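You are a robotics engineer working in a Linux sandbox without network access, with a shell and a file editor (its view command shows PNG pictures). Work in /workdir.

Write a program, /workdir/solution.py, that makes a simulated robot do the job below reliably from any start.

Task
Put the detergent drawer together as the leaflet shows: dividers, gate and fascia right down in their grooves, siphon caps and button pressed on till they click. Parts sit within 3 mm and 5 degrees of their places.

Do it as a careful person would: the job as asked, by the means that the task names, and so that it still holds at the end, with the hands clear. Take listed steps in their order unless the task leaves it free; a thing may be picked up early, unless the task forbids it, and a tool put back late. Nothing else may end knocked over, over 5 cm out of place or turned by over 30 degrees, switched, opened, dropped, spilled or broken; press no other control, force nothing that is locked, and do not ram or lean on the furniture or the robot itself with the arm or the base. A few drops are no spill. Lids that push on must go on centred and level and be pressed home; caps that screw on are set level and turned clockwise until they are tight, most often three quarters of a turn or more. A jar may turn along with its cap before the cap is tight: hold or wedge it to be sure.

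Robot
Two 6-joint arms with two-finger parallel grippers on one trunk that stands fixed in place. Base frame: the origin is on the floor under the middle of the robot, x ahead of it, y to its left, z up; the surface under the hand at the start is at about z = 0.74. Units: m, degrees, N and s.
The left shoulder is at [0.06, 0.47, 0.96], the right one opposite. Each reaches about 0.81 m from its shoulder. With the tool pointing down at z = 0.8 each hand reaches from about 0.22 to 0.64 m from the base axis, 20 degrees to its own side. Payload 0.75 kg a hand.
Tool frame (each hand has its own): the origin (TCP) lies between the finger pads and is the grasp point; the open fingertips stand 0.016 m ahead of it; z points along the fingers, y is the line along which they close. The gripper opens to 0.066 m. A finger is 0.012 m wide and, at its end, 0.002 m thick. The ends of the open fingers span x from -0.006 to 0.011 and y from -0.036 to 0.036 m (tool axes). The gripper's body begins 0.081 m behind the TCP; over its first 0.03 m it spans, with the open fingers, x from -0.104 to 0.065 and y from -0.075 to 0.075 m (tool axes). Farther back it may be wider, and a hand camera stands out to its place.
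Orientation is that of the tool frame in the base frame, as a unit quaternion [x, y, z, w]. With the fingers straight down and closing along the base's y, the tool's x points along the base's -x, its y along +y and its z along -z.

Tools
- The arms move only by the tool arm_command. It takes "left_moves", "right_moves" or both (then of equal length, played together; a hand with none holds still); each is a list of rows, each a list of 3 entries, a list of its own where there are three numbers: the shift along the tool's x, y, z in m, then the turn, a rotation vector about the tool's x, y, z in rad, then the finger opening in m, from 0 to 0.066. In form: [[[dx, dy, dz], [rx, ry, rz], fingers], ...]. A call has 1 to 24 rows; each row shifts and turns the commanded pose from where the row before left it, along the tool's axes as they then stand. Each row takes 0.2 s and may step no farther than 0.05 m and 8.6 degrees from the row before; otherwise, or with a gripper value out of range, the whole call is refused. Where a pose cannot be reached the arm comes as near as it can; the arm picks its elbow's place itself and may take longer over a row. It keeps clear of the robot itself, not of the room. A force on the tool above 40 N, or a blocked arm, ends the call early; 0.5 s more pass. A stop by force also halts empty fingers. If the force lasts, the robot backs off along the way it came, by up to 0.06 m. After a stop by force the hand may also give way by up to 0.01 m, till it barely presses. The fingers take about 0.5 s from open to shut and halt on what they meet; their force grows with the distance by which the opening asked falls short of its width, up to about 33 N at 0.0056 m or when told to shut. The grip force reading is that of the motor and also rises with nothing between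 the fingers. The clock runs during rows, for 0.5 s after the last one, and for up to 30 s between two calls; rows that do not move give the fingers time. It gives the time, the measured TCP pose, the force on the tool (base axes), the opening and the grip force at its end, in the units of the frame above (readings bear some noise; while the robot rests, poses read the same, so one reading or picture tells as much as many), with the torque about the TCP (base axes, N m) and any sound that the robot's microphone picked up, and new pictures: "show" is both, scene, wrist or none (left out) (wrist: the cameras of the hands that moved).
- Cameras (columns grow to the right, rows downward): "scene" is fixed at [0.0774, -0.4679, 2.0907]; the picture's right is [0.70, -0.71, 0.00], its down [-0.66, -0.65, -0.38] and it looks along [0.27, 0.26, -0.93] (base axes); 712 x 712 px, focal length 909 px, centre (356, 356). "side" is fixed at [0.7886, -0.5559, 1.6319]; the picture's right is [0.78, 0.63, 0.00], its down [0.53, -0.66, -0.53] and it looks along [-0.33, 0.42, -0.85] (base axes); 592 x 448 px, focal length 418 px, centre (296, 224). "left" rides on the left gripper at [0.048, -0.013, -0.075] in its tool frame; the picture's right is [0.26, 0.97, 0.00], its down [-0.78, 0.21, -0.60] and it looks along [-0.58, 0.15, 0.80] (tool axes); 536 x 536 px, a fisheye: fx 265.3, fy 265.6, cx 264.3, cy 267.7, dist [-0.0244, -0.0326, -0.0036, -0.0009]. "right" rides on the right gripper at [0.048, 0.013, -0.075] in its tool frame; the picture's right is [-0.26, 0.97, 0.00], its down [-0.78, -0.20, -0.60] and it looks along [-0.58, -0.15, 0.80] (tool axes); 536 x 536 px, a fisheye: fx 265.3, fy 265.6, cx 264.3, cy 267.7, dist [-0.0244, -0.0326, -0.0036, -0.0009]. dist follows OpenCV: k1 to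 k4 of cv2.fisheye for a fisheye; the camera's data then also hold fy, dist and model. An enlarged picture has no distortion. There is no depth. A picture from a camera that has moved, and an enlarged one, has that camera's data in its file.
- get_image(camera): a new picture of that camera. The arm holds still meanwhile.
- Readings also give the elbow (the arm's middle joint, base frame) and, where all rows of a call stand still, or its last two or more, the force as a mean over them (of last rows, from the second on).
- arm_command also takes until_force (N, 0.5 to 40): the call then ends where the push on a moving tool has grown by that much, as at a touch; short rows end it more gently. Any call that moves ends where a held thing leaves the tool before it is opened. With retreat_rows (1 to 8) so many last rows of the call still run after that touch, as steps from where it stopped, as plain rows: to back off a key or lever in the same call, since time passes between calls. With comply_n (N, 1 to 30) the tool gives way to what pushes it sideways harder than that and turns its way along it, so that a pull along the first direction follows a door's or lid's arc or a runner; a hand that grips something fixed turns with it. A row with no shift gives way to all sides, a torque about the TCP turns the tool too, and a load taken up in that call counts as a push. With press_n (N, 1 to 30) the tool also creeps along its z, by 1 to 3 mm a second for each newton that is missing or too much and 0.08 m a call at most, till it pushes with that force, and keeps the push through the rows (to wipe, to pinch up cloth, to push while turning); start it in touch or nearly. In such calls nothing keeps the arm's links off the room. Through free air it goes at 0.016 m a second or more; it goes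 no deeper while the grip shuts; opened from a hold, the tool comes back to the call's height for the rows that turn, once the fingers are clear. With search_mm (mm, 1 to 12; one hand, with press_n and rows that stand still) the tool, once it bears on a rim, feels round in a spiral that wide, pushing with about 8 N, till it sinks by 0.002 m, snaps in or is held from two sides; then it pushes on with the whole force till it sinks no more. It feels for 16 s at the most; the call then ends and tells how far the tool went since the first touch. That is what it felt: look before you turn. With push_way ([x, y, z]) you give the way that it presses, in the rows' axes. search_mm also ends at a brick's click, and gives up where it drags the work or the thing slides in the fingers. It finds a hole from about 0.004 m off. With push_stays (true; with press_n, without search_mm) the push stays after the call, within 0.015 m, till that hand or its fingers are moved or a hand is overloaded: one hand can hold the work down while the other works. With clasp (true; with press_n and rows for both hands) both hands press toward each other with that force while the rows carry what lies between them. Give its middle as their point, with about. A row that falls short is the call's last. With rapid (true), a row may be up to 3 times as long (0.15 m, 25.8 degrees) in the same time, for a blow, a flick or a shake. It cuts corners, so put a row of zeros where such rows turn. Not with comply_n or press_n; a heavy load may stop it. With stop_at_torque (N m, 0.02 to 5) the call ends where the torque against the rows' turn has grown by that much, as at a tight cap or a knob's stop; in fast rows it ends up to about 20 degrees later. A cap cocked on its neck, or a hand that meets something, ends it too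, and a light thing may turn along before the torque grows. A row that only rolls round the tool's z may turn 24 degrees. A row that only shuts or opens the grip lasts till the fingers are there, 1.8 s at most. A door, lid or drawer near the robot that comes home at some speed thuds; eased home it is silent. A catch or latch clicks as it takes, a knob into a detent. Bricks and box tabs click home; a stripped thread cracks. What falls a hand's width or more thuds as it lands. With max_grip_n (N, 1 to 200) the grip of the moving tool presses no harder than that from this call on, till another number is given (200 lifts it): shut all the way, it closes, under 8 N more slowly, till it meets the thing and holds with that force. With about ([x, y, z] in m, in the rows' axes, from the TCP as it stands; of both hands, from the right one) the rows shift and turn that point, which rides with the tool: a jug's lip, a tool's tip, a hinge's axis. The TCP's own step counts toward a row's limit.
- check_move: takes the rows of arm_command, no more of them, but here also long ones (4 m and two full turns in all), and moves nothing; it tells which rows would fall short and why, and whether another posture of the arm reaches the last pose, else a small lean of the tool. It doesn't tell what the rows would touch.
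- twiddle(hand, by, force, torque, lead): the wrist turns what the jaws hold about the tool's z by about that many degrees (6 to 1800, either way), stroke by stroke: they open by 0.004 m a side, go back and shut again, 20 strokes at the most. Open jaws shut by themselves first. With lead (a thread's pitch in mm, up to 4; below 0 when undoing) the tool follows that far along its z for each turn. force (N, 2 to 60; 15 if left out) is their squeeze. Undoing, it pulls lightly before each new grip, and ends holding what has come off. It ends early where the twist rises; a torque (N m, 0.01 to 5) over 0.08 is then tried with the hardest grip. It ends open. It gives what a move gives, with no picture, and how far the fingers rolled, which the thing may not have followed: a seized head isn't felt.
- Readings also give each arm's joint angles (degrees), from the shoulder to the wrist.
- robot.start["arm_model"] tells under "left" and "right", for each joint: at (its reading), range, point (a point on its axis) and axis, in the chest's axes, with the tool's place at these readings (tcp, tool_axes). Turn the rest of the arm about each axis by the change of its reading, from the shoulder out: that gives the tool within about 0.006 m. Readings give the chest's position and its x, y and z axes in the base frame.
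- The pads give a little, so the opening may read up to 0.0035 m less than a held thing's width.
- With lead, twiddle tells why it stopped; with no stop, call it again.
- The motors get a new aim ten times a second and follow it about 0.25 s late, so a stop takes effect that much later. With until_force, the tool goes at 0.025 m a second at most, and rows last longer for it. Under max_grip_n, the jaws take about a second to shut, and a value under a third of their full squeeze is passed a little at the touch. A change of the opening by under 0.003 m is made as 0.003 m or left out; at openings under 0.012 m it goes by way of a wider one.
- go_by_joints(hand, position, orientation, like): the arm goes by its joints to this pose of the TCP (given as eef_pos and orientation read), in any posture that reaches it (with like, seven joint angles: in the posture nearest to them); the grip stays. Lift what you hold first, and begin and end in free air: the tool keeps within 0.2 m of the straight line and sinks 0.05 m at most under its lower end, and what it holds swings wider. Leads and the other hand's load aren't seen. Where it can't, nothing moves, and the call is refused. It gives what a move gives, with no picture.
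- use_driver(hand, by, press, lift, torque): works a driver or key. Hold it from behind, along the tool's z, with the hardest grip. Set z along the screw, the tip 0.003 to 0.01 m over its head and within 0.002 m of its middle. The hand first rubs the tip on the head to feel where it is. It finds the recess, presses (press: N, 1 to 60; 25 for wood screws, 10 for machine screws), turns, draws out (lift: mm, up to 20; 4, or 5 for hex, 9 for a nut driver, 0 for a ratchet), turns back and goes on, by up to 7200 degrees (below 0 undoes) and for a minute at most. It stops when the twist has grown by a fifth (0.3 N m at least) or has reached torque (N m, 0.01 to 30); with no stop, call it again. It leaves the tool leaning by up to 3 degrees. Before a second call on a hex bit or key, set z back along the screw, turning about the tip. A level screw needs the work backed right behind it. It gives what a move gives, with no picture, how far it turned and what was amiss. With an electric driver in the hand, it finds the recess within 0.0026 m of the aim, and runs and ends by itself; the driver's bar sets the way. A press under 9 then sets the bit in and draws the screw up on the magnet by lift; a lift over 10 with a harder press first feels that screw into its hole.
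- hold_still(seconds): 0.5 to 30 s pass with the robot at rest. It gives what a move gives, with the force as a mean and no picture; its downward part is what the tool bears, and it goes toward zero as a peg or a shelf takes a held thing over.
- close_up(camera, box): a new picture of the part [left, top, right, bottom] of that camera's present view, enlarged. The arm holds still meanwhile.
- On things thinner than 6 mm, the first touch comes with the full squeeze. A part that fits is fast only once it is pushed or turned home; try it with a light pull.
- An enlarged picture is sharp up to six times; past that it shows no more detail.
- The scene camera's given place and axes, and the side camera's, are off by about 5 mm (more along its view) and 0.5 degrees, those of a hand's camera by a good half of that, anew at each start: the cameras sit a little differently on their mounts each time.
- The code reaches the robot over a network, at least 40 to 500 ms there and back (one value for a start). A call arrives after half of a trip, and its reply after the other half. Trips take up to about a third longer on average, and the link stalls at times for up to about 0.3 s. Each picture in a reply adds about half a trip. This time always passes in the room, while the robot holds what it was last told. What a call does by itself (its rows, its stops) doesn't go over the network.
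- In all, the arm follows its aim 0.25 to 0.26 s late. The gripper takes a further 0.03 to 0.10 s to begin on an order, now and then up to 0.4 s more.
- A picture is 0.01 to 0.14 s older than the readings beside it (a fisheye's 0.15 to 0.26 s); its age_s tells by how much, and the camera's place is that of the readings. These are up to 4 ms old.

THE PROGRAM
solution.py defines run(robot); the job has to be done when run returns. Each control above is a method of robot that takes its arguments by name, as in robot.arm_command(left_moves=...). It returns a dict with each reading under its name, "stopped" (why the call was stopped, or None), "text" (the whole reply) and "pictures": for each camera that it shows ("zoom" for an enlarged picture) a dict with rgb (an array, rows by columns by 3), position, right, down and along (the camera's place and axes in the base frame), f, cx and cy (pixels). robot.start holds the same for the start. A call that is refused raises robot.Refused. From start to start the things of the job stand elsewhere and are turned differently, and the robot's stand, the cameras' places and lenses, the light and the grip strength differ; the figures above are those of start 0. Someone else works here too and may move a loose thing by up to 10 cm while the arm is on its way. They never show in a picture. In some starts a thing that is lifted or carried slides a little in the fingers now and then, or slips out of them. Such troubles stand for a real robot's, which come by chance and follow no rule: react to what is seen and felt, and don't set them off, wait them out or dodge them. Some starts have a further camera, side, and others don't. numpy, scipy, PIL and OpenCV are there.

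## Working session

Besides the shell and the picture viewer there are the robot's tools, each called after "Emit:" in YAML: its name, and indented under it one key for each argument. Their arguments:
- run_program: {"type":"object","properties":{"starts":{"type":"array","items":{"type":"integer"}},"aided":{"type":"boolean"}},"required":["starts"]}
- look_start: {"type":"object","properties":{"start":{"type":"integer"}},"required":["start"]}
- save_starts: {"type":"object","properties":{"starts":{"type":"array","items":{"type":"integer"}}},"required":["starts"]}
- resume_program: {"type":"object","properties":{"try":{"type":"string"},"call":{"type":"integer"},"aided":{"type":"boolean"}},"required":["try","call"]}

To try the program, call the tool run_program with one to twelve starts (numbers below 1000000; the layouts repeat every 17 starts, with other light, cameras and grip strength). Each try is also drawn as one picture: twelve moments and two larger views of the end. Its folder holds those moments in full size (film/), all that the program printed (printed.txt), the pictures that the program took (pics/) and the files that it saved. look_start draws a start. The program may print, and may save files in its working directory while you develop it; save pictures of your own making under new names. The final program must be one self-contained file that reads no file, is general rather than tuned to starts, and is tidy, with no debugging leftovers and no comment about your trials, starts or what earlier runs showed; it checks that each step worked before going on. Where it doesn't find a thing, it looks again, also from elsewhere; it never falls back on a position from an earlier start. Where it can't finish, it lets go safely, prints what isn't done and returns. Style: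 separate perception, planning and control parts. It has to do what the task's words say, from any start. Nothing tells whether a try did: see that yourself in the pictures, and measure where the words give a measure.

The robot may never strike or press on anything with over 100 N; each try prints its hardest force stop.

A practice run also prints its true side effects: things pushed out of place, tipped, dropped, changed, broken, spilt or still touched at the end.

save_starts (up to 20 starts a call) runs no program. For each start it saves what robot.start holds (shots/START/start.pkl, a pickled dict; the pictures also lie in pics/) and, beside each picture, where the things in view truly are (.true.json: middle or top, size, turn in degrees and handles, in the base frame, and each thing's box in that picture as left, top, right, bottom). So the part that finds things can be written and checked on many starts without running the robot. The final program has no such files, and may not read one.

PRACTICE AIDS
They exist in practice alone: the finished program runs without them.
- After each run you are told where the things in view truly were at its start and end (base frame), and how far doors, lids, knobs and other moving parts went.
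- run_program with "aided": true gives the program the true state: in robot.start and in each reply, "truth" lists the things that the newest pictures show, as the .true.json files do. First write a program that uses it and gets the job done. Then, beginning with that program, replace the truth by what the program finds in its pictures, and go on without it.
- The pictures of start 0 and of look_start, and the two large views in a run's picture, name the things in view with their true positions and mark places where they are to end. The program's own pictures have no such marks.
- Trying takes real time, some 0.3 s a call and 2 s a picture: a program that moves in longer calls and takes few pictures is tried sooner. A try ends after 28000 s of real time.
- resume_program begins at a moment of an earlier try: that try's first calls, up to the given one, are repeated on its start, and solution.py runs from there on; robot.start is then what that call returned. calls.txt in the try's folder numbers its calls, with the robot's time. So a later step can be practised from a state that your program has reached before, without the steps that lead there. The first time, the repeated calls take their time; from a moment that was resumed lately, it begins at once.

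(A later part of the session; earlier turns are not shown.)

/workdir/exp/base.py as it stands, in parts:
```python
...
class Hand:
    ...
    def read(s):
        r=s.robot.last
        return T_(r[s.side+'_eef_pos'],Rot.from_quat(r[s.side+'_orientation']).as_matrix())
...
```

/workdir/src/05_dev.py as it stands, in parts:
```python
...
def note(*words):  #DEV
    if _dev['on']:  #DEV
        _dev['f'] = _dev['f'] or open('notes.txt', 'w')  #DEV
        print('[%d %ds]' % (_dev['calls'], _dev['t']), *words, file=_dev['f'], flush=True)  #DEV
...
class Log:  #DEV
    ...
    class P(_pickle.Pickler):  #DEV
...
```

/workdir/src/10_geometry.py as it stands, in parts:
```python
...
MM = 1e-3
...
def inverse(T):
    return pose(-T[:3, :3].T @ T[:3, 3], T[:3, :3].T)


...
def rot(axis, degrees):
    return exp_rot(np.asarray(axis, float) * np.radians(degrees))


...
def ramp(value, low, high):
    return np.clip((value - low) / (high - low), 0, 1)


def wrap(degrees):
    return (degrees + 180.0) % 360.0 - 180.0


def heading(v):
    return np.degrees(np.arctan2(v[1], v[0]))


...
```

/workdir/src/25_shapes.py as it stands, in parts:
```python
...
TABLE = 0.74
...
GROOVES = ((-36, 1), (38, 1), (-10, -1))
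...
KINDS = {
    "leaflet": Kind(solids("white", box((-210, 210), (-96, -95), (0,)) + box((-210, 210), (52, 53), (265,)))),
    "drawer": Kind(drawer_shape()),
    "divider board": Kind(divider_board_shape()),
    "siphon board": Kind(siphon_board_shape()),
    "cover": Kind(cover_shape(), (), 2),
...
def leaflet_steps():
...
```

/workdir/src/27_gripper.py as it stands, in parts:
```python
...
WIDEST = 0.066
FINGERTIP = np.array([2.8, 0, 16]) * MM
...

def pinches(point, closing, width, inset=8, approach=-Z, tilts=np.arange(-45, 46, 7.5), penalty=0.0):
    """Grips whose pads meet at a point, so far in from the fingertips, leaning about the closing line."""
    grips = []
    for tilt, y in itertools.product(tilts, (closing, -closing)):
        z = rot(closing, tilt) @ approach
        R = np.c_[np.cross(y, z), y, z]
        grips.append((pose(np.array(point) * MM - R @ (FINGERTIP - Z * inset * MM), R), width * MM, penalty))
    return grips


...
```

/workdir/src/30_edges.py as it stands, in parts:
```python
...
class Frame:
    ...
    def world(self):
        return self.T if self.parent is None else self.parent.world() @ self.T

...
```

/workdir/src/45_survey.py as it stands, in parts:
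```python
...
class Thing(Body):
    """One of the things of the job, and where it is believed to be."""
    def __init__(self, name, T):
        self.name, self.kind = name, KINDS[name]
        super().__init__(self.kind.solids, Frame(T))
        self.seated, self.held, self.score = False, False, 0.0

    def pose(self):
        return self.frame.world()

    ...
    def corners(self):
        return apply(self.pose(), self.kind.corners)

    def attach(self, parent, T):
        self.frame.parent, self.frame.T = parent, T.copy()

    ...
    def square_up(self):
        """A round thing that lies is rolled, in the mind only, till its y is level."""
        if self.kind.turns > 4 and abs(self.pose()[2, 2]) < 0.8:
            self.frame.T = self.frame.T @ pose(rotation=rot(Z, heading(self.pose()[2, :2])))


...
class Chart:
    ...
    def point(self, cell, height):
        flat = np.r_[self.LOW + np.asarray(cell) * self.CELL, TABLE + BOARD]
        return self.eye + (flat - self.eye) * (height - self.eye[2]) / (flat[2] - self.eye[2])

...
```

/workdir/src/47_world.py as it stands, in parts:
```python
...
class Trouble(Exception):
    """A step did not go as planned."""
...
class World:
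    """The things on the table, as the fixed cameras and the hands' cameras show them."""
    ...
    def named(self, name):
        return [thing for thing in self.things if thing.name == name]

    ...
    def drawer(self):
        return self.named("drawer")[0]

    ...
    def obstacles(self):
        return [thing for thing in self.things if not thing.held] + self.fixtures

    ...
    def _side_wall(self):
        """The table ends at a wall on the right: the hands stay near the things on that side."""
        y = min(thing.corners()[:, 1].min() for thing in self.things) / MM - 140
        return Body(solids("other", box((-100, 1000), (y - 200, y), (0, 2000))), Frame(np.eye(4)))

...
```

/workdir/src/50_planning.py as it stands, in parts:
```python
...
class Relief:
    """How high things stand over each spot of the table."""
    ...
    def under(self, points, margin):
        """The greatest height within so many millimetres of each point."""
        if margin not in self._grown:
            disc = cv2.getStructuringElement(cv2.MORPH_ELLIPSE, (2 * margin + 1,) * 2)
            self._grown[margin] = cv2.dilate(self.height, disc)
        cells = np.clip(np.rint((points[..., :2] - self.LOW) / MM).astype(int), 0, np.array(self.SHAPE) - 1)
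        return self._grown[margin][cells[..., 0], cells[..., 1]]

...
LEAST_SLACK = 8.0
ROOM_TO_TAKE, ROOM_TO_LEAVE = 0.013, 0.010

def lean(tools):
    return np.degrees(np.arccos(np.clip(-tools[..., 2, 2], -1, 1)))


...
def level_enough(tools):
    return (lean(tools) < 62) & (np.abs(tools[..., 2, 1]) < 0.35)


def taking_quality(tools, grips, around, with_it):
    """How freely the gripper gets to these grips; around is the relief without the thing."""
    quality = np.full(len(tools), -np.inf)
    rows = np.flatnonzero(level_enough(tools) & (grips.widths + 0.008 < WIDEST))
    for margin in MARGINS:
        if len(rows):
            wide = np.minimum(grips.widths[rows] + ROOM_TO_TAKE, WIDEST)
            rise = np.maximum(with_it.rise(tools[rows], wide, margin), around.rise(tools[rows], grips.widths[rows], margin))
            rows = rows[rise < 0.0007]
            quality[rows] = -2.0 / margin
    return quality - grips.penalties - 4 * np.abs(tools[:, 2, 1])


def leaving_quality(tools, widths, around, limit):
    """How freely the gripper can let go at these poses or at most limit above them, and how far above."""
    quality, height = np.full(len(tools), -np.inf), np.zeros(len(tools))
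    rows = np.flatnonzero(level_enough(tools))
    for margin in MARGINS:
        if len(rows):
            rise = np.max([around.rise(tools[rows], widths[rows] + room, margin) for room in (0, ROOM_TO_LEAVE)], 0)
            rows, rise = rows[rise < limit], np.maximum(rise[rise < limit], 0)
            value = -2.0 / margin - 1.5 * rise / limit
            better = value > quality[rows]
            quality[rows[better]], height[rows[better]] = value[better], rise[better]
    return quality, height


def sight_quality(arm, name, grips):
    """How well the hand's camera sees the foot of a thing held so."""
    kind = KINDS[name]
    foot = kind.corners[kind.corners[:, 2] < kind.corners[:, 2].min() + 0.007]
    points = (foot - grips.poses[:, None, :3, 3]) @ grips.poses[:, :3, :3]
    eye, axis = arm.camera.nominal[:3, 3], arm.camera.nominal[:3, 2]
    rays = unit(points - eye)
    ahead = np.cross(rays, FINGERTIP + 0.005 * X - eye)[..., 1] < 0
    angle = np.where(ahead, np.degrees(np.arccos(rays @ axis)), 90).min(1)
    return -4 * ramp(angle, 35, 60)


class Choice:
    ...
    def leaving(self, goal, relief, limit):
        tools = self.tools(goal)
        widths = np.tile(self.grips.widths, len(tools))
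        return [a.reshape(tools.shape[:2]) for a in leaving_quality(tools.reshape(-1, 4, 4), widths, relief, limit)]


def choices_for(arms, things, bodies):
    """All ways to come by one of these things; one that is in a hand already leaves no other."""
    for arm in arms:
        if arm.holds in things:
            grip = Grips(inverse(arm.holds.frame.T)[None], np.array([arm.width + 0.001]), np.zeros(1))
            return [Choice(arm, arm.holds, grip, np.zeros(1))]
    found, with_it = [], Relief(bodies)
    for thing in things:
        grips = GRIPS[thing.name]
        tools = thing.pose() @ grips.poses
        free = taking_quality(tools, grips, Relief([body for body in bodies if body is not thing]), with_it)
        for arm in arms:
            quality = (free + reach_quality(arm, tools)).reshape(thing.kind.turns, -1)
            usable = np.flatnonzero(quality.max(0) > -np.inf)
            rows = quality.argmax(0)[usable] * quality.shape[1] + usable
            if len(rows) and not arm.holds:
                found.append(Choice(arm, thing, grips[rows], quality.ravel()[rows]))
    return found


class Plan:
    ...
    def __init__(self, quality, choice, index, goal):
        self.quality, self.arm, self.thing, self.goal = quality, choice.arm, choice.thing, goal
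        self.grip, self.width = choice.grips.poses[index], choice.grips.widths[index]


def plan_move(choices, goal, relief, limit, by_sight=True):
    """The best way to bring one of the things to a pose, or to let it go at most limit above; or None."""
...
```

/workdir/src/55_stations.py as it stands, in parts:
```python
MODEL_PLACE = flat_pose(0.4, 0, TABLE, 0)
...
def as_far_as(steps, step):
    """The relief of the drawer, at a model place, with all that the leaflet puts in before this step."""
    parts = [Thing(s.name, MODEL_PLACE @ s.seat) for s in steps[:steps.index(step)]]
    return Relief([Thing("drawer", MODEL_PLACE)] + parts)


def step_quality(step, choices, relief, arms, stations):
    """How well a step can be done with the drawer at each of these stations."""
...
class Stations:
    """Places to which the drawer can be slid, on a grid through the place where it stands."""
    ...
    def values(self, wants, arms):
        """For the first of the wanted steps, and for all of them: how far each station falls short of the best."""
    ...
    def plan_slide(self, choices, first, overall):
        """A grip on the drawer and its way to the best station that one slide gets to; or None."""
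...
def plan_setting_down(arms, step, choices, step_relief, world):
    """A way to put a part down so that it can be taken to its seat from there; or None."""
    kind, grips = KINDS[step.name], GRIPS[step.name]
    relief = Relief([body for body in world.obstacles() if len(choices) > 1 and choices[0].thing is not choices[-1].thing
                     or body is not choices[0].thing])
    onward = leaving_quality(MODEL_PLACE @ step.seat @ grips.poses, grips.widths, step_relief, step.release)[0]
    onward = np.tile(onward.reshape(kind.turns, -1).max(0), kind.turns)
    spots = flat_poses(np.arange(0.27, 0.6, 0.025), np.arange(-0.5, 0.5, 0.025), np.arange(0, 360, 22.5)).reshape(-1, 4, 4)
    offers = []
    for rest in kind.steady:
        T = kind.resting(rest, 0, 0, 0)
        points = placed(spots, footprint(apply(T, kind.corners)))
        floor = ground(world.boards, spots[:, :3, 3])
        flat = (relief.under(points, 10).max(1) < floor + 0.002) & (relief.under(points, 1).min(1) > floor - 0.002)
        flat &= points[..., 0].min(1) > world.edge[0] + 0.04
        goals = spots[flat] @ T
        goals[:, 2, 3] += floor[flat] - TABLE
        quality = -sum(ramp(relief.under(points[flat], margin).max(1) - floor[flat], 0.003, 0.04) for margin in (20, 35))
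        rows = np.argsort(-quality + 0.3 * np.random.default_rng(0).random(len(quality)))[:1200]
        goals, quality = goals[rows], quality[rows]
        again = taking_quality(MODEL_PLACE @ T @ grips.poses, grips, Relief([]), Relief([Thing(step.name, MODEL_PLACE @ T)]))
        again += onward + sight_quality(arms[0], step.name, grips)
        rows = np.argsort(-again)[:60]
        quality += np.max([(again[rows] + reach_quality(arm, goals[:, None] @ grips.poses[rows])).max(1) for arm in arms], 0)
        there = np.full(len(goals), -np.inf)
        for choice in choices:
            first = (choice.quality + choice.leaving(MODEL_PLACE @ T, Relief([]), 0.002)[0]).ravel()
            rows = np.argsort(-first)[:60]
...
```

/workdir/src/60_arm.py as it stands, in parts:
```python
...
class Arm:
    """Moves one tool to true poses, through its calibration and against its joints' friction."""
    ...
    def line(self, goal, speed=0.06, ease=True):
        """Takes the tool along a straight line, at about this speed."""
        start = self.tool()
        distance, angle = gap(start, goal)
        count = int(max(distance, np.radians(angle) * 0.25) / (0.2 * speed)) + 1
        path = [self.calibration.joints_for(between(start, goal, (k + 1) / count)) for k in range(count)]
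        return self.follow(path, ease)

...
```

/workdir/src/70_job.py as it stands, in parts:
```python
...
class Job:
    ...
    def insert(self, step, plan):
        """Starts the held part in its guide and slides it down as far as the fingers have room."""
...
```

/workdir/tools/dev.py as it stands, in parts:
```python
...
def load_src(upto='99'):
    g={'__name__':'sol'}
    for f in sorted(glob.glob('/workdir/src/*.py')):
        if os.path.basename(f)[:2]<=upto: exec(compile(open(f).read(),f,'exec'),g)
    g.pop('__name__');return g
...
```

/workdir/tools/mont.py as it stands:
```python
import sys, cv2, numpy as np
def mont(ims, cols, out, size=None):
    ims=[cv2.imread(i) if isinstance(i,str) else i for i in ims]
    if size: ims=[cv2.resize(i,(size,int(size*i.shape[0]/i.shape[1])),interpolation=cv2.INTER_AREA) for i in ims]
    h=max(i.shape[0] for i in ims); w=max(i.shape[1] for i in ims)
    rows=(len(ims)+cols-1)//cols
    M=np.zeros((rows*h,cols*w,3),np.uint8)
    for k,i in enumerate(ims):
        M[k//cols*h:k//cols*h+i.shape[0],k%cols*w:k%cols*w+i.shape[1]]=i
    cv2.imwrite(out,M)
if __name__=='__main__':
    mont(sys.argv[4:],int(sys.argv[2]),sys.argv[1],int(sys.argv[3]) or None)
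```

```bash
cd /workdir && cat >> src/55_stations.py <<'E'


def plan_next(world, arms, steps, step, patience):
    """What to do next for a step: "seat" its part, "slide" the drawer or "set down" the part; and the plan.

    With no patience left, a way to the seat is taken even where a slide would give a better one.
    """
    def want(step):
        loose = [thing for thing in world.named(step.name) if not thing.seated]
        return step, choices_for(arms, loose, world.obstacles()), as_far_as(steps, step)

    wants = [want(step)]
    _, choices, step_relief = wants[0]
    plan = plan_move(choices, world.drawer.pose() @ step.seat, Relief(world.obstacles()), step.release)
    stations = Stations(world)
    first = stations.values(wants, arms)[0]
    note("next", step.name, plan and round(plan.quality, 1), "short by", first[stations.here].round(1))  #DEV
    if plan and first[stations.here] < (2.5 if patience else np.inf):
        return "seat", plan
    if first.min() < np.inf:
        wants += [want(later) for later in steps[steps.index(step) + 1:]]
        first, overall = stations.values(wants, arms)
        if not plan:
            first[stations.here] = np.inf
        slide = stations.plan_slide(choices_for(arms, [world.drawer], world.obstacles()), first, overall)
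        if slide and (patience or not plan):
            return "slide", slide
    if plan:
        return "seat", plan
    plan = choices and plan_setting_down(arms, step, choices, step_relief, world)
    if not plan:
        raise Trouble("I see no way to get the %s to its place" % step.name)
    return "set down", plan
E
cat > exp/plan1.py <<'E'
import sys,time;sys.path.insert(0,'tools')
from dev import *
globals().update(load_src())
class R: pass
r=R();r.start=pickle.load(open('shots/0/start.pkl','rb'))
arms=[Arm(r,'left'),Arm(r,'right')]
for run in sorted(glob.glob('runs/013_*/found.pkl')):
    if len(sys.argv)>1 and run[14:16] not in sys.argv[1:]: continue
    W=World(r);W.things=[Thing(n,T) for n,T in pickle.load(open(run,'rb'))];D=W.drawer;o=[];t0=time.time()
    W.edge=np.array([min(t.corners()[:,0].min() for t in W.things)-0.03,0]);W.fixtures=[W._side_wall()]
    for t in W.things: t.square_up()
    steps=leaflet_steps();o.append('%s %d |'%(D.pose()[:2,3].round(2),heading(D.pose()[:,0])))
    for st in steps:
        for k in range(5):
            try: what,p=plan_next(W,arms,steps,st,k<2)
            except Trouble as e: o.append('FAIL '+st.name);break
            if what=='seat':
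                o.append(st.name[:3]+':%s%.1f/%d'%(p.arm.side[0],p.quality,lean(p.thing.pose()@p.grip)));p.thing.attach(D.frame,st.seat);p.thing.seated=True;break
            p.thing.frame.T=p.goal
            o.append('\n    <%s %s %s %d up%.0f n%d q%.1f>'%(what,p.arm.side[0],p.goal[:2,3].round(2),heading(p.goal[:,0]),p.goal[2,2],len(getattr(p,'way',[])),p.quality))
    print(run[9:16],' '.join(o),'%.1fs'%(time.time()-t0),flush=True)
E
timeout 570 python3 exp/plan1.py 17 22 25
```

```text
start17 [ 0.49 -0.17] 8 | lon:r-1.1/1 
    <slide r [ 0.46 -0.05] 8 up1 n9 q-12.3> sho:l-1.6/22 
    <slide r [ 0.41 -0.08] 88 up1 n10 q-13.2> sho:l-3.1/15 
    <slide r [ 0.44 -0.11] -121 up1 n17 q-9.1> gat:l-3.1/37 cap:r-3.7/37 cap:r-4.1/30 cov:r-3.2/12 FAIL button 
    <slide r [ 0.44 -0.11] -91 up1 n4 q-1.7> fas:l-2.0/22 16.3s
start22 [ 0.51 -0.1 ] -155 | lon:r-2.2/6 
    <slide r [ 0.48 -0.08] 4 up1 n17 q-23.8> sho:l-3.6/30 
    <slide r [ 0.45 -0.11] 74 up1 n15 q-13.9> sho:l-7.0/37 
    <slide r [ 0.5  -0.08] -155 up1 n15 q-9.9> gat:l-3.4/37 cap:r-3.8/37 cap:r-6.4/43 cov:r-3.1/20 FAIL button FAIL fascia 14.6s
start25 [ 0.44 -0.  ] -99 | lon:r-1.4/14 sho:l-1.8/21 
    <slide l [0.32 0.01] -89 up1 n9 q-4.8> sho:l-1.6/14 gat:l-1.0/0 cap:r-3.4/43 
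    <set down r [ 0.55 -0.46] 4 up0 n0 q-2.2> 
    <set down r [ 0.55 -0.46] 4 up0 n0 q-2.0> 
    <set down r [ 0.55 -0.46] 4 up0 n0 q-2.0> 
    <set down r [ 0.55 -0.46] 4 up0 n0 q-2.0> 
    <set down r [ 0.55 -0.46] 4 up0 n0 q-2.0> cov:r-2.9/23 but:r-2.8/36 fas:l-1.4/22 18.3s
```

```bash
cd /workdir && cat > exp/plan2.py <<'E'
import sys,time;sys.path.insert(0,'tools')
from dev import *
globals().update(load_src())
class R: pass
r=R();r.start=pickle.load(open('shots/0/start.pkl','rb'))
arms=[Arm(r,'left'),Arm(r,'right')]
ims=[]
for n in sys.argv[1:]:
    W=World(r);W.things=[Thing(n,T) for n,T in pickle.load(open('runs/013_start%s/found.pkl'%n,'rb'))];D=W.drawer
    W.edge=np.array([min(t.corners()[:,0].min() for t in W.things)-0.03,0]);W.fixtures=[W._side_wall()]
    for t in W.things: t.square_up()
    steps=leaflet_steps();S=Stations(W)
    H=Relief(W.obstacles()).height[250:850,350:1400][::-1,::-1]
    im=cv2.applyColorMap(np.clip((H-TABLE)*3000+20*(H>TABLE),0,255).astype(np.uint8),cv2.COLORMAP_TURBO)
    for i,x in enumerate(S.axes[0]):
        for j,y in enumerate(S.axes[1]):
            for k,yaw in enumerate(S.axes[2]):
                if S.crowding[i,j,k]<100:
                    c=np.array([1400-(y+0.9)*1000,850-(x+0.1)*1000]);d=6*np.array([-np.sin(np.radians(yaw)),-np.cos(np.radians(yaw))])
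                    cv2.line(im,tuple(c.astype(int)),tuple((c+d).astype(int)),(255,255,255) if S.crowding[i,j,k]<1 else (0,0,255),1)
    ims.append(im)
    ok=S.crowding<100;P=S.poses[ok]
    for st in steps:
        ch=choices_for(arms,W.named(st.name),W.obstacles());rel=as_far_as(steps,st)
        q=step_quality(st,ch,rel,arms,P);yaw=np.array([heading(T[:3,0]) for T in P])
        print(n,st.name[:5],[(c.arm.side[0],len(c.grips)) for c in ch],'best %.1f'%q.max(),P[q.argmax()][:2,3],' '.join('%3.0f'%max(q[np.abs(wrap(yaw-a))<15].max(initial=-99),-99) for a in range(-180,180,30)))
mont(ims,2,'view/a.png',900)
E
rm -f view/a.png; python3 exp/plan2.py 17 22 25 18
```

```text
17 long  [('r', 66)] best -1.1 [ 0.4  -0.18]  -1  -1  -1  -1  -1  -1  -1  -1  -1  -1  -1  -1
17 short [('l', 10), ('l', 20)] best -1.4 [ 0.44 -0.03] -99 -99  -6  -4 -99  -4  -1  -2  -3 -99 -99 -99
17 short [('l', 10), ('l', 20)] best -2.0 [ 0.41 -0.08]  -2  -5 -99 -99 -99 -99  -3  -2  -2  -2 -99 -99
17 gate [('l', 26)] best -1.9 [ 0.44 -0.05]  -2  -2  -2  -3 -99 -99  -3  -4 -99 -99 -99 -99
17 cap [('r', 22), ('r', 18)] best -3.7 [ 0.44 -0.21]  -4  -4  -4  -5  -8  -8  -4  -4  -4  -4  -4  -4
17 cap [('r', 22), ('r', 18)] best -3.7 [ 0.44 -0.14]  -4  -4  -4  -4  -4  -7  -5  -4  -4  -4  -4  -4
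17 cover [('r', 44)] best -2.7 [ 0.4  -0.18]  -3  -3  -3  -3  -3  -3  -3  -3  -3  -3  -3  -3
17 butto [] best -inf [ 0.4  -0.18] -99 -99 -99 -99 -99 -99 -99 -99 -99 -99 -99 -99
17 fasci [('l', 22)] best -1.4 [ 0.4  -0.09] -99  -5  -2  -1  -2  -2  -2  -3 -99 -99 -99 -99
22 long  [('r', 53)] best -1.9 [ 0.44 -0.13]  -2  -2  -2  -2  -2  -2  -2  -2  -2  -2  -2  -2
22 short [('l', 18), ('l', 4)] best -2.1 [ 0.48 -0.04] -99 -99 -99 -99 -99  -6  -2  -3  -6 -99 -99 -99
22 short [('l', 18), ('l', 4)] best -3.4 [ 0.45 -0.1 ]  -4  -8 -99 -99 -99 -99  -5  -4  -3  -4 -99 -99
22 gate [('l', 26)] best -2.9 [ 0.5  -0.07]  -3  -3  -3 -99 -99 -99  -5 -99 -99 -99 -99 -99
22 cap [('r', 28), ('r', 10)] best -3.4 [ 0.44 -0.13]  -3  -4  -4  -4 -10  -5  -4  -4  -3  -3  -4  -3
22 cap [('r', 28), ('r', 10)] best -3.4 [ 0.45 -0.14]  -3  -3  -4  -4  -4  -7  -6  -7  -4  -3  -4  -3
22 cover [('r', 52)] best -2.8 [ 0.44 -0.13]  -3  -3  -3  -3  -3  -3  -3  -3  -3  -3  -3  -3
22 butto [] best -inf [ 0.44 -0.13] -99 -99 -99 -99 -99 -99 -99 -99 -99 -99 -99 -99
22 fasci [] best -inf [ 0.44 -0.13] -99 -99 -99 -99 -99 -99 -99 -99 -99 -99 -99 -99
25 long  [('r', 67)] best -1.1 [ 0.29 -0.03]  -1  -1  -1  -1  -1  -1  -1  -1  -1  -1  -1  -1
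25 short [('l', 26), ('l', 22)] best -1.0 [ 0.29 -0.02]  -1  -1  -1  -1  -1  -1  -1  -1  -1  -1  -2  -1
25 short [('l', 26), ('l', 22)] best -1.0 [ 0.31 -0.03]  -1  -1  -1  -1  -2  -1  -1  -1  -1  -1  -1  -1
25 gate [('l', 26)] best -1.0 [0.29 0.03]  -1  -1  -1  -1  -1  -1  -1  -1  -1  -1  -1  -1
25 cap [('r', 8), ('r', 26)] best -2.8 [ 0.35 -0.08]  -3  -3  -3  -3  -3  -4  -3  -3  -3  -3  -3  -3
25 cap [('r', 8), ('r', 26)] best -2.8 [ 0.34 -0.03]  -3  -3  -3  -3  -3  -4  -3  -4  -4  -3  -3  -3
25 cover [('r', 52)] best -2.7 [ 0.31 -0.03]  -3  -3  -3  -3  -3  -3  -3  -3  -3  -3  -3  -3
25 butto [('r', 28)] best -2.8 [ 0.31 -0.03]  -3  -4  -3  -3  -3  -4  -4  -5  -6  -4  -4  -4
25 fasci [('l', 22)] best -1.4 [ 0.29 -0.03]  -2  -2  -1  -1  -1  -1  -1  -2  -1  -6 -99  -5
18 long  [('r', 57)] best -1.0 [ 0.39 -0.07]  -1  -1  -1  -1  -1  -1  -1  -1  -1  -1  -1  -1
18 short [('l', 10), ('l', 22)] best -1.1 [0.44 0.01]  -2  -2  -2  -1  -3  -1  -1  -1  -1  -2 -99 -99
18 short [('l', 10), ('l', 22)] best -1.1 [ 0.39 -0.02]  -1  -2  -3  -4 -99 -99  -1  -1  -1  -1  -2  -2
18 gate [('l', 26)] best -1.1 [0.44 0.04]  -1  -1  -1  -1  -4  -4  -1  -2  -3  -2 -99  -3
18 cap [('r', 28), ('r', 18)] best -3.3 [ 0.41 -0.07]  -3  -3  -4  -4  -5  -4  -4  -4  -4  -3  -3  -3
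18 cap [('r', 28), ('r', 18)] best -3.3 [ 0.44 -0.11]  -3  -3  -3  -3  -4  -5  -5  -7  -4  -3  -3  -3
18 cover [('r', 44)] best -2.6 [ 0.39 -0.07]  -3  -3  -3  -3  -3  -3  -3  -3  -3  -3  -3  -3
18 butto [] best -inf [ 0.39 -0.07] -99 -99 -99 -99 -99 -99 -99 -99 -99 -99 -99 -99
18 fasci [('l', 19)] best -1.4 [ 0.39 -0.07]  -6  -4  -1  -1  -1  -1  -2  -2  -3 -99 -99 -99
```

View /workdir/view/a.png

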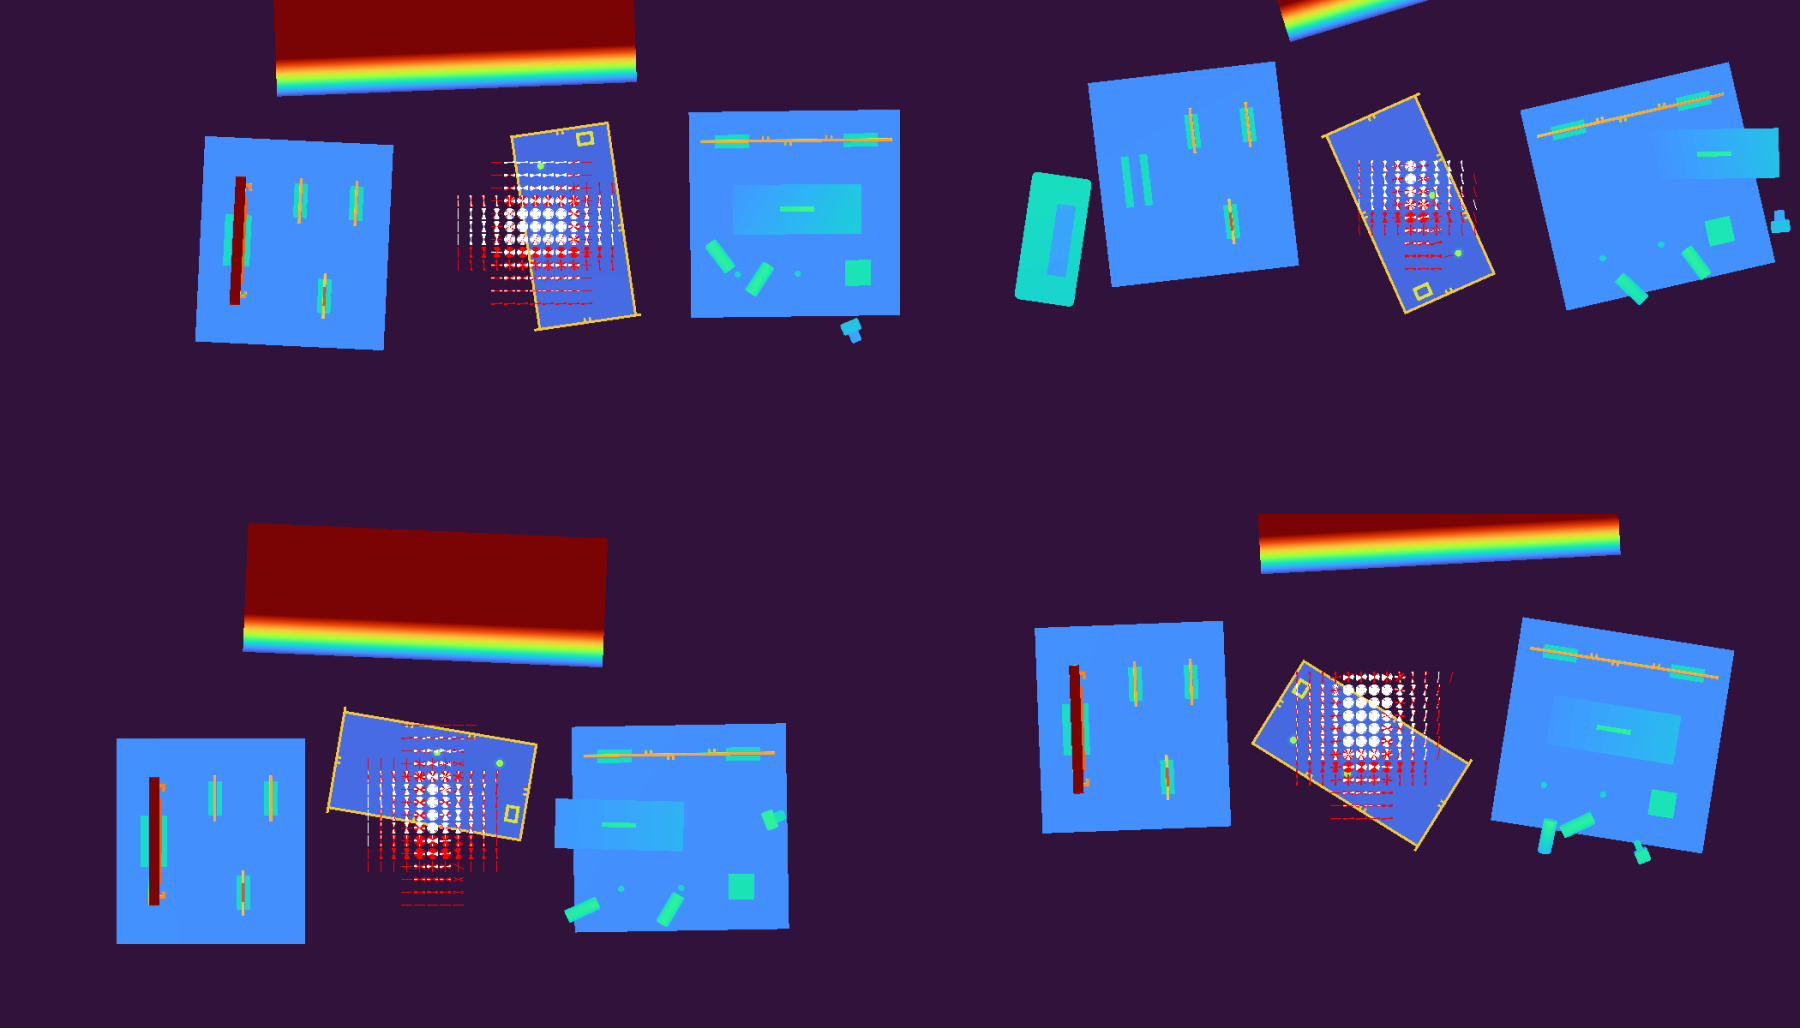

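```bash
cd /workdir && python3 - <<'E'
p='src/27_gripper.py';s=open(p).read()
a=s.index("def pinches(")
s=s[:a]+'''def tool_turns(closing, approach, tilts):
    for tilt, y in itertools.product(tilts, (closing, -closing)):
        z = rot(closing, tilt) @ approach
        yield np.c_[np.cross(y, z), y, z]


def pinches(point, closing, width, inset=8, tilts=np.arange(-45, 46, 7.5), room=13, penalty=0.0):
    """Grips from above whose pads meet at a point, so far in from the fingertips, leaning about the closing line."""
    return [(pose(np.array(point) * MM - R @ (FINGERTIP - Z * inset * MM), R), width * MM, room * MM, penalty, True)
            for R in tool_turns(closing, -Z, tilts)]


def nips(point, closing, width, face, room=13, penalty=1.5, seats=True):
    """Shallow grips on a thing that lies with this face up: the fingertips go no deeper than the point."""
    grips = []
    for R in tool_turns(closing, -face, (0, -30, 30, -37.5, 37.5, -45, 45, -52.5, 52.5)):
        corner = FINGERTIP - 0.005 * X * np.sign(np.round(R[:, 0] @ face, 3))
        grips.append((pose(np.array(point) * MM - R @ corner, R), width * MM, room * MM, penalty, seats))
    return grips


def round_pinches(height, closing, width, inset):
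    """Grips from any side on a small thing, and less liked ones for tight spots."""
    tilts = np.arange(-90, 91, 7.5)
    return (pinches((0, 0, height), closing, width, inset, tilts)
            + pinches((0, 0, height), closing, width, inset - 2, tilts, room=7, penalty=1.2))


ALL_ROUND, BY_15 = np.arange(-180, 180, 7.5), np.arange(-45, 46, 15)
PINCHES = {
    "drawer": [pinches((x, 56.5 * s, 38), Y, 3, tilts=BY_15) for x in (-75, 14, 75) for s in (-1, 1)]
              + [pinches((113.5 * s, y, 38), X, 3, tilts=BY_15) for y in (-28, 28) for s in (-1, 1)],
    "long divider": [pinches((x, 0, 35), Y, 3, 9, penalty=0.5 * (x != 14)) for x in (14, -56, 58)]
                    + [nips((x, 1.9 * s, 32), X, 8.6, s * Y, seats=False) for x, s in GROOVES],
    "short divider": [pinches((0, 0, 35), Y, 3, 9), nips((0, -1.3, 33), X, 53, Y, room=11)],
    "gate": [pinches((0, 0, 42), Y, 3, 9), nips((0, -1.3, 46), X, 22, Y), nips((0, -1.3, 31), X, 53, Y, 11, 2)],
    "cap": [round_pinches(29, Y, 16, 5), pinches((0, 0, 14), Y, 16, 3, (-90, 90), 7, 2),
            pinches((0, 0, 34), Y, 16, 3, np.arange(-90, 91, 15), 7, 2)],
    "cover": [pinches((0, 0, 16), Y, 5.6, 4.5), pinches((0, 0, 17), Y, 5.6, 3.5, penalty=0.3)],
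    "button": [round_pinches(20, Y, 22, 4.5), round_pinches(20, X, 16, 4.5),
               nips((2, 0, 19), Y, 22, X, 8, 2), nips((0, 2, 19), X, 16, Y, 8, 2)],
    "fascia": [pinches((-6, 0, 62), X, 12, 7)]
              + [nips((-5, 58.5 * s, 22), Y, 33, -X, seats=False) for s in (-1, 1)]
              + [nips((1, 62.7 * s, 30), Y, 8.6, X, seats=False) for s in (-1, 1)],
}


class Grips:
    """Tool poses in a thing's frame, the widths they hold, how much wider the fingers come to them,
    how little they are liked, and whether the thing can be put into the drawer with them."""

    def __init__(self, *columns):
        self.columns = columns
        self.poses, self.widths, self.rooms, self.penalties, self.seats = columns

    def __getitem__(self, rows):
        return Grips(*(column[rows] for column in self.columns))

    def __len__(self):
        return len(self.widths)


def gather(grips):
    return Grips(*(np.array(column) for column in zip(*grips)))


GRIPS = {name: gather((twin @ T, *rest) for twin in KINDS[name].twins for family in families for T, *rest in family)
         for name, families in PINCHES.items()}
'''
open(p,'w').write(s)
p='src/50_planning.py';s=open(p).read()
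s=s.replace("ROOM_TO_TAKE, ROOM_TO_LEAVE = 0.013, 0.010","ROOM_TO_LEAVE = 0.010")
s=s.replace("""level_enough(tools) & (grips.widths + 0.008 < WIDEST))""","level_enough(tools))")
s=s.replace("wide = np.minimum(grips.widths[rows] + ROOM_TO_TAKE, WIDEST)","wide = grips.widths[rows] + grips.rooms[rows]")
s=s.replace("    return -4 * ramp(angle, 35, 60)","    return np.where(grips.seats, -4 * ramp(angle, 35, 60), -np.inf)")
s=s.replace("grip = Grips(inverse(arm.holds.frame.T)[None], np.array([arm.width + 0.001]), np.zeros(1))","grip = gather([(inverse(arm.holds.frame.T), arm.width + 0.001, 0.0, 0.0, arm.holds.may_seat)])")
s=s.replace("""        self.grip, self.width = choice.grips.poses[index], choice.grips.widths[index]""","""        self.grip, self.width, self.room, _, self.seats = choice.grips[index].columns""")
open(p,'w').write(s)
p='src/55_stations.py';s=open(p).read()
s=s.replace("""    relief = Relief([body for body in world.obstacles() if len(choices) > 1 and choices[0].thing is not choices[-1].thing
                     or body is not choices[0].thing])
""","""    choices = [choice for choice in choices if choice.thing is choices[0].thing]
    others = [body for body in world.obstacles() if body is not choices[0].thing]
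    relief = Relief(others)
""")
s=s.replace("""        quality = -sum(ramp(relief.under(points[flat], margin).max(1) - floor[flat], 0.003, 0.04) for margin in (20, 35))
""","""        quality = -sum(ramp(relief.under(points[flat], margin).max(1) - floor[flat], 0.003, 0.04) for margin in (20, 35))
        quality -= 2 * ramp(np.abs(goals[:, 1, 3]), 0.3, 0.5)
""")
s=s.replace("""        if plan:
            return plan
    return None""","""        if plan:
            there = Thing(step.name, plan.goal)
            if any(np.isfinite(choice.leaving(MODEL_PLACE @ step.seat, step_relief, step.release)[0][:, choice.grips.seats]).any()
                   for choice in choices_for(arms, [there], others + [there])):
                return plan
    return None""")
open(p,'w').write(s)
p='src/45_survey.py';s=open(p).read()
s=s.replace("self.seated, self.held, self.score = False, False, 0.0","self.seated, self.held, self.may_seat, self.score = False, False, True, 0.0")
open(p,'w').write(s)
E
sed -i 's/min(t.corners()\[:,0\].min() for t in W.things)-0.03/min(t.corners()[:,0].min() for t in W.things)-0.06/' exp/plan1.py
(timeout 570 python3 exp/plan1.py 17 18 19 20 21 22 > /tmp/p1.txt 2>&1 &  timeout 570 python3 exp/plan1.py 23 24 25 26 27 31 > /tmp/p2.txt 2>&1; wait); cat /tmp/p1.txt /tmp/p2.txt | tr -d '\n' | sed 's/start/\n/g; s/  */ /g'
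```

```text
17 [ 0.49 -0.17] 8 | lon:r-1.1/1 <slide r [ 0.43 -0.06] 8 up1 n8 q-11.5> sho:l-1.5/22 <slide r [ 0.41 -0.03] 178 up1 n18 q-9.9> sho:l-2.6/15 gat:l-1.5/22 cap:r-3.3/37 cap:r-4.0/30 cov:r-2.9/27 <slide r [ 0.43 -0.12] -101 up1 n10 q-2.7> but:r-6.4/38 fas:l-2.2/22 17.7s
18 [ 0.47 -0.04] 58 | lon:r-2.0/15 sho:l-2.2/30 sho:l-2.0/15 <slide r [ 0.38 -0.04] -91 up1 n16 q-7.4> gat:l-1.4/14 cap:r-4.0/36 cap:r-10.0/46 cov:r-2.7/43 <set down r [ 0.5 -0.29] 0 up0 n0 q-4.0> but:r-3.8/45 fas:l-1.4/15 13.4s
19 [ 0.5 -0.12] -17 | lon:r-1.3/15 <slide r [ 0.39 -0.03] -7 up1 n8 q-6.4> sho:l-1.1/8 sho:l-1.9/23 gat:l-1.9/22 cap:r-2.7/43 <slide r [ 0.39 -0.09] -57 up1 n6 q-3.5> cap:r-3.5/43 cov:r-2.8/38 but:r-1.2/2 fas:l-1.6/15 18.0s
21 [ 0.47 -0.04] -137 | lon:r-1.2/14 <slide r [ 0.35 -0.02] -97 up1 n9 q-6.7> sho:l-1.2/6 <slide r [ 0.4 -0.01] -167 up1 n8 q-6.9> sho:l-1.6/14 gat:l-1.1/7 cap:r-3.1/45 cap:r-9.4/43 cov:r-2.8/27 <slide l [ 0.37 -0.04] -97 up1 n8 q-2.5> but:r-2.5/30 fas:l-1.4/22 17.3s
22 [ 0.51 -0.1 ] -155 | lon:r-2.2/6 <slide r [ 0.45 -0.05] 4 up1 n17 q-15.8> sho:l-2.0/30 sho:l-6.6/37 gat:l-4.0/37 cap:r-4.5/37 <slide r [ 0.45 -0.11] -75 up1 n10 q-6.8> cap:r-6.1/41 cov:r-2.8/27 but:r-8.7/46 <set down l [0.45 0.3 ] -90 up1 n0 q-4.7> <slide r [ 0.5 -0.08] -5 up1 n8 q-1.8> fas:l-1.8/29 17.4s
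23 [ 0.46 -0.02] -157 | lon:r-1.3/15 sho:l-3.7/30 FAIL short divider gat:l-1.5/22 cap:r-3.6/37 cap:r-4.9/29 cov:r-2.9/20 FAIL button <slide r [ 0.46 -0.05] -107 up1 n6 q-1.8> fas:l-2.0/15 7.2s
24 [ 0.45 -0.02] 7 | lon:r-3.1/0 sho:l-1.3/15 <slide r [ 0.39 -0.01] 67 up1 n8 q-8.9> sho:l-1.1/0 gat:l-1.6/22 cap:r-3.0/28 cap:r-8.2/45 cov:r-3.7/30 FAIL button <slide r [0.45 0.01] 47 up1 n5 q-1.7> fas:l-1.7/29 12.7s
25 [ 0.44 -0. ] -99 | lon:r-1.4/14 sho:l-1.8/21 <slide l [0.32 0.01] -89 up1 n9 q-4.8> sho:l-1.6/14 gat:l-1.0/0 cap:r-3.4/43 cap:r-16.1/33 cov:r-2.9/23 but:r-2.8/36 fas:l-1.4/22 11.0s
26 [ 0.43 -0.04] 8 | lon:r-1.3/15 sho:l-1.3/15 sho:l-3.2/22 gat:l-2.6/37 cap:r-9.7/36 <set down r [ 0.44 -0.21] -112 up0 n0 q-2.2> <slide r [ 0.4 -0.02] -71 up1 n9 q-3.6> cap:r-7.6/39 cov:r-2.7/35 but:r-5.8/46 fas:l-1.4/22 12.5s
27 [0.51 0.02] -89 | lon:r-3.3/29 sho:l-3.4/23 <slide l [0.37 0.02] -89 up1 n10 q-6.5> sho:l-2.3/15 gat:l-1.0/0 cap:r-1.6/15 cap:r-3.5/37 cov:r-2.7/35 but:r-4.7/39 fas:l-1.4/22 12.4s
31 [ 0.55 -0.12] -164 | lon:r-1.5/14 <slide r [ 0.47 -0.11] 25 up1 n18 q-20.0> sho:l-4.6/37 sho:l-7.6/37 <slide r [ 0.47 -0.09] -164 up1 n18 q-10.2> gat:l-3.7/44 cap:r-1.3/7 cap:r-5.5/33 cov:r-3.1/21 <set down r [ 0.39 -0.24] -67 up0 n0 q-2.8> but:r-2.7/37 <set down l [0.45 0.3 ] -90 up1 n0 q-4.5> <slide r [ 0.5 -0.09] -4 up1 n17 q-2.8> fas:l-2.2/29 24.5s
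```

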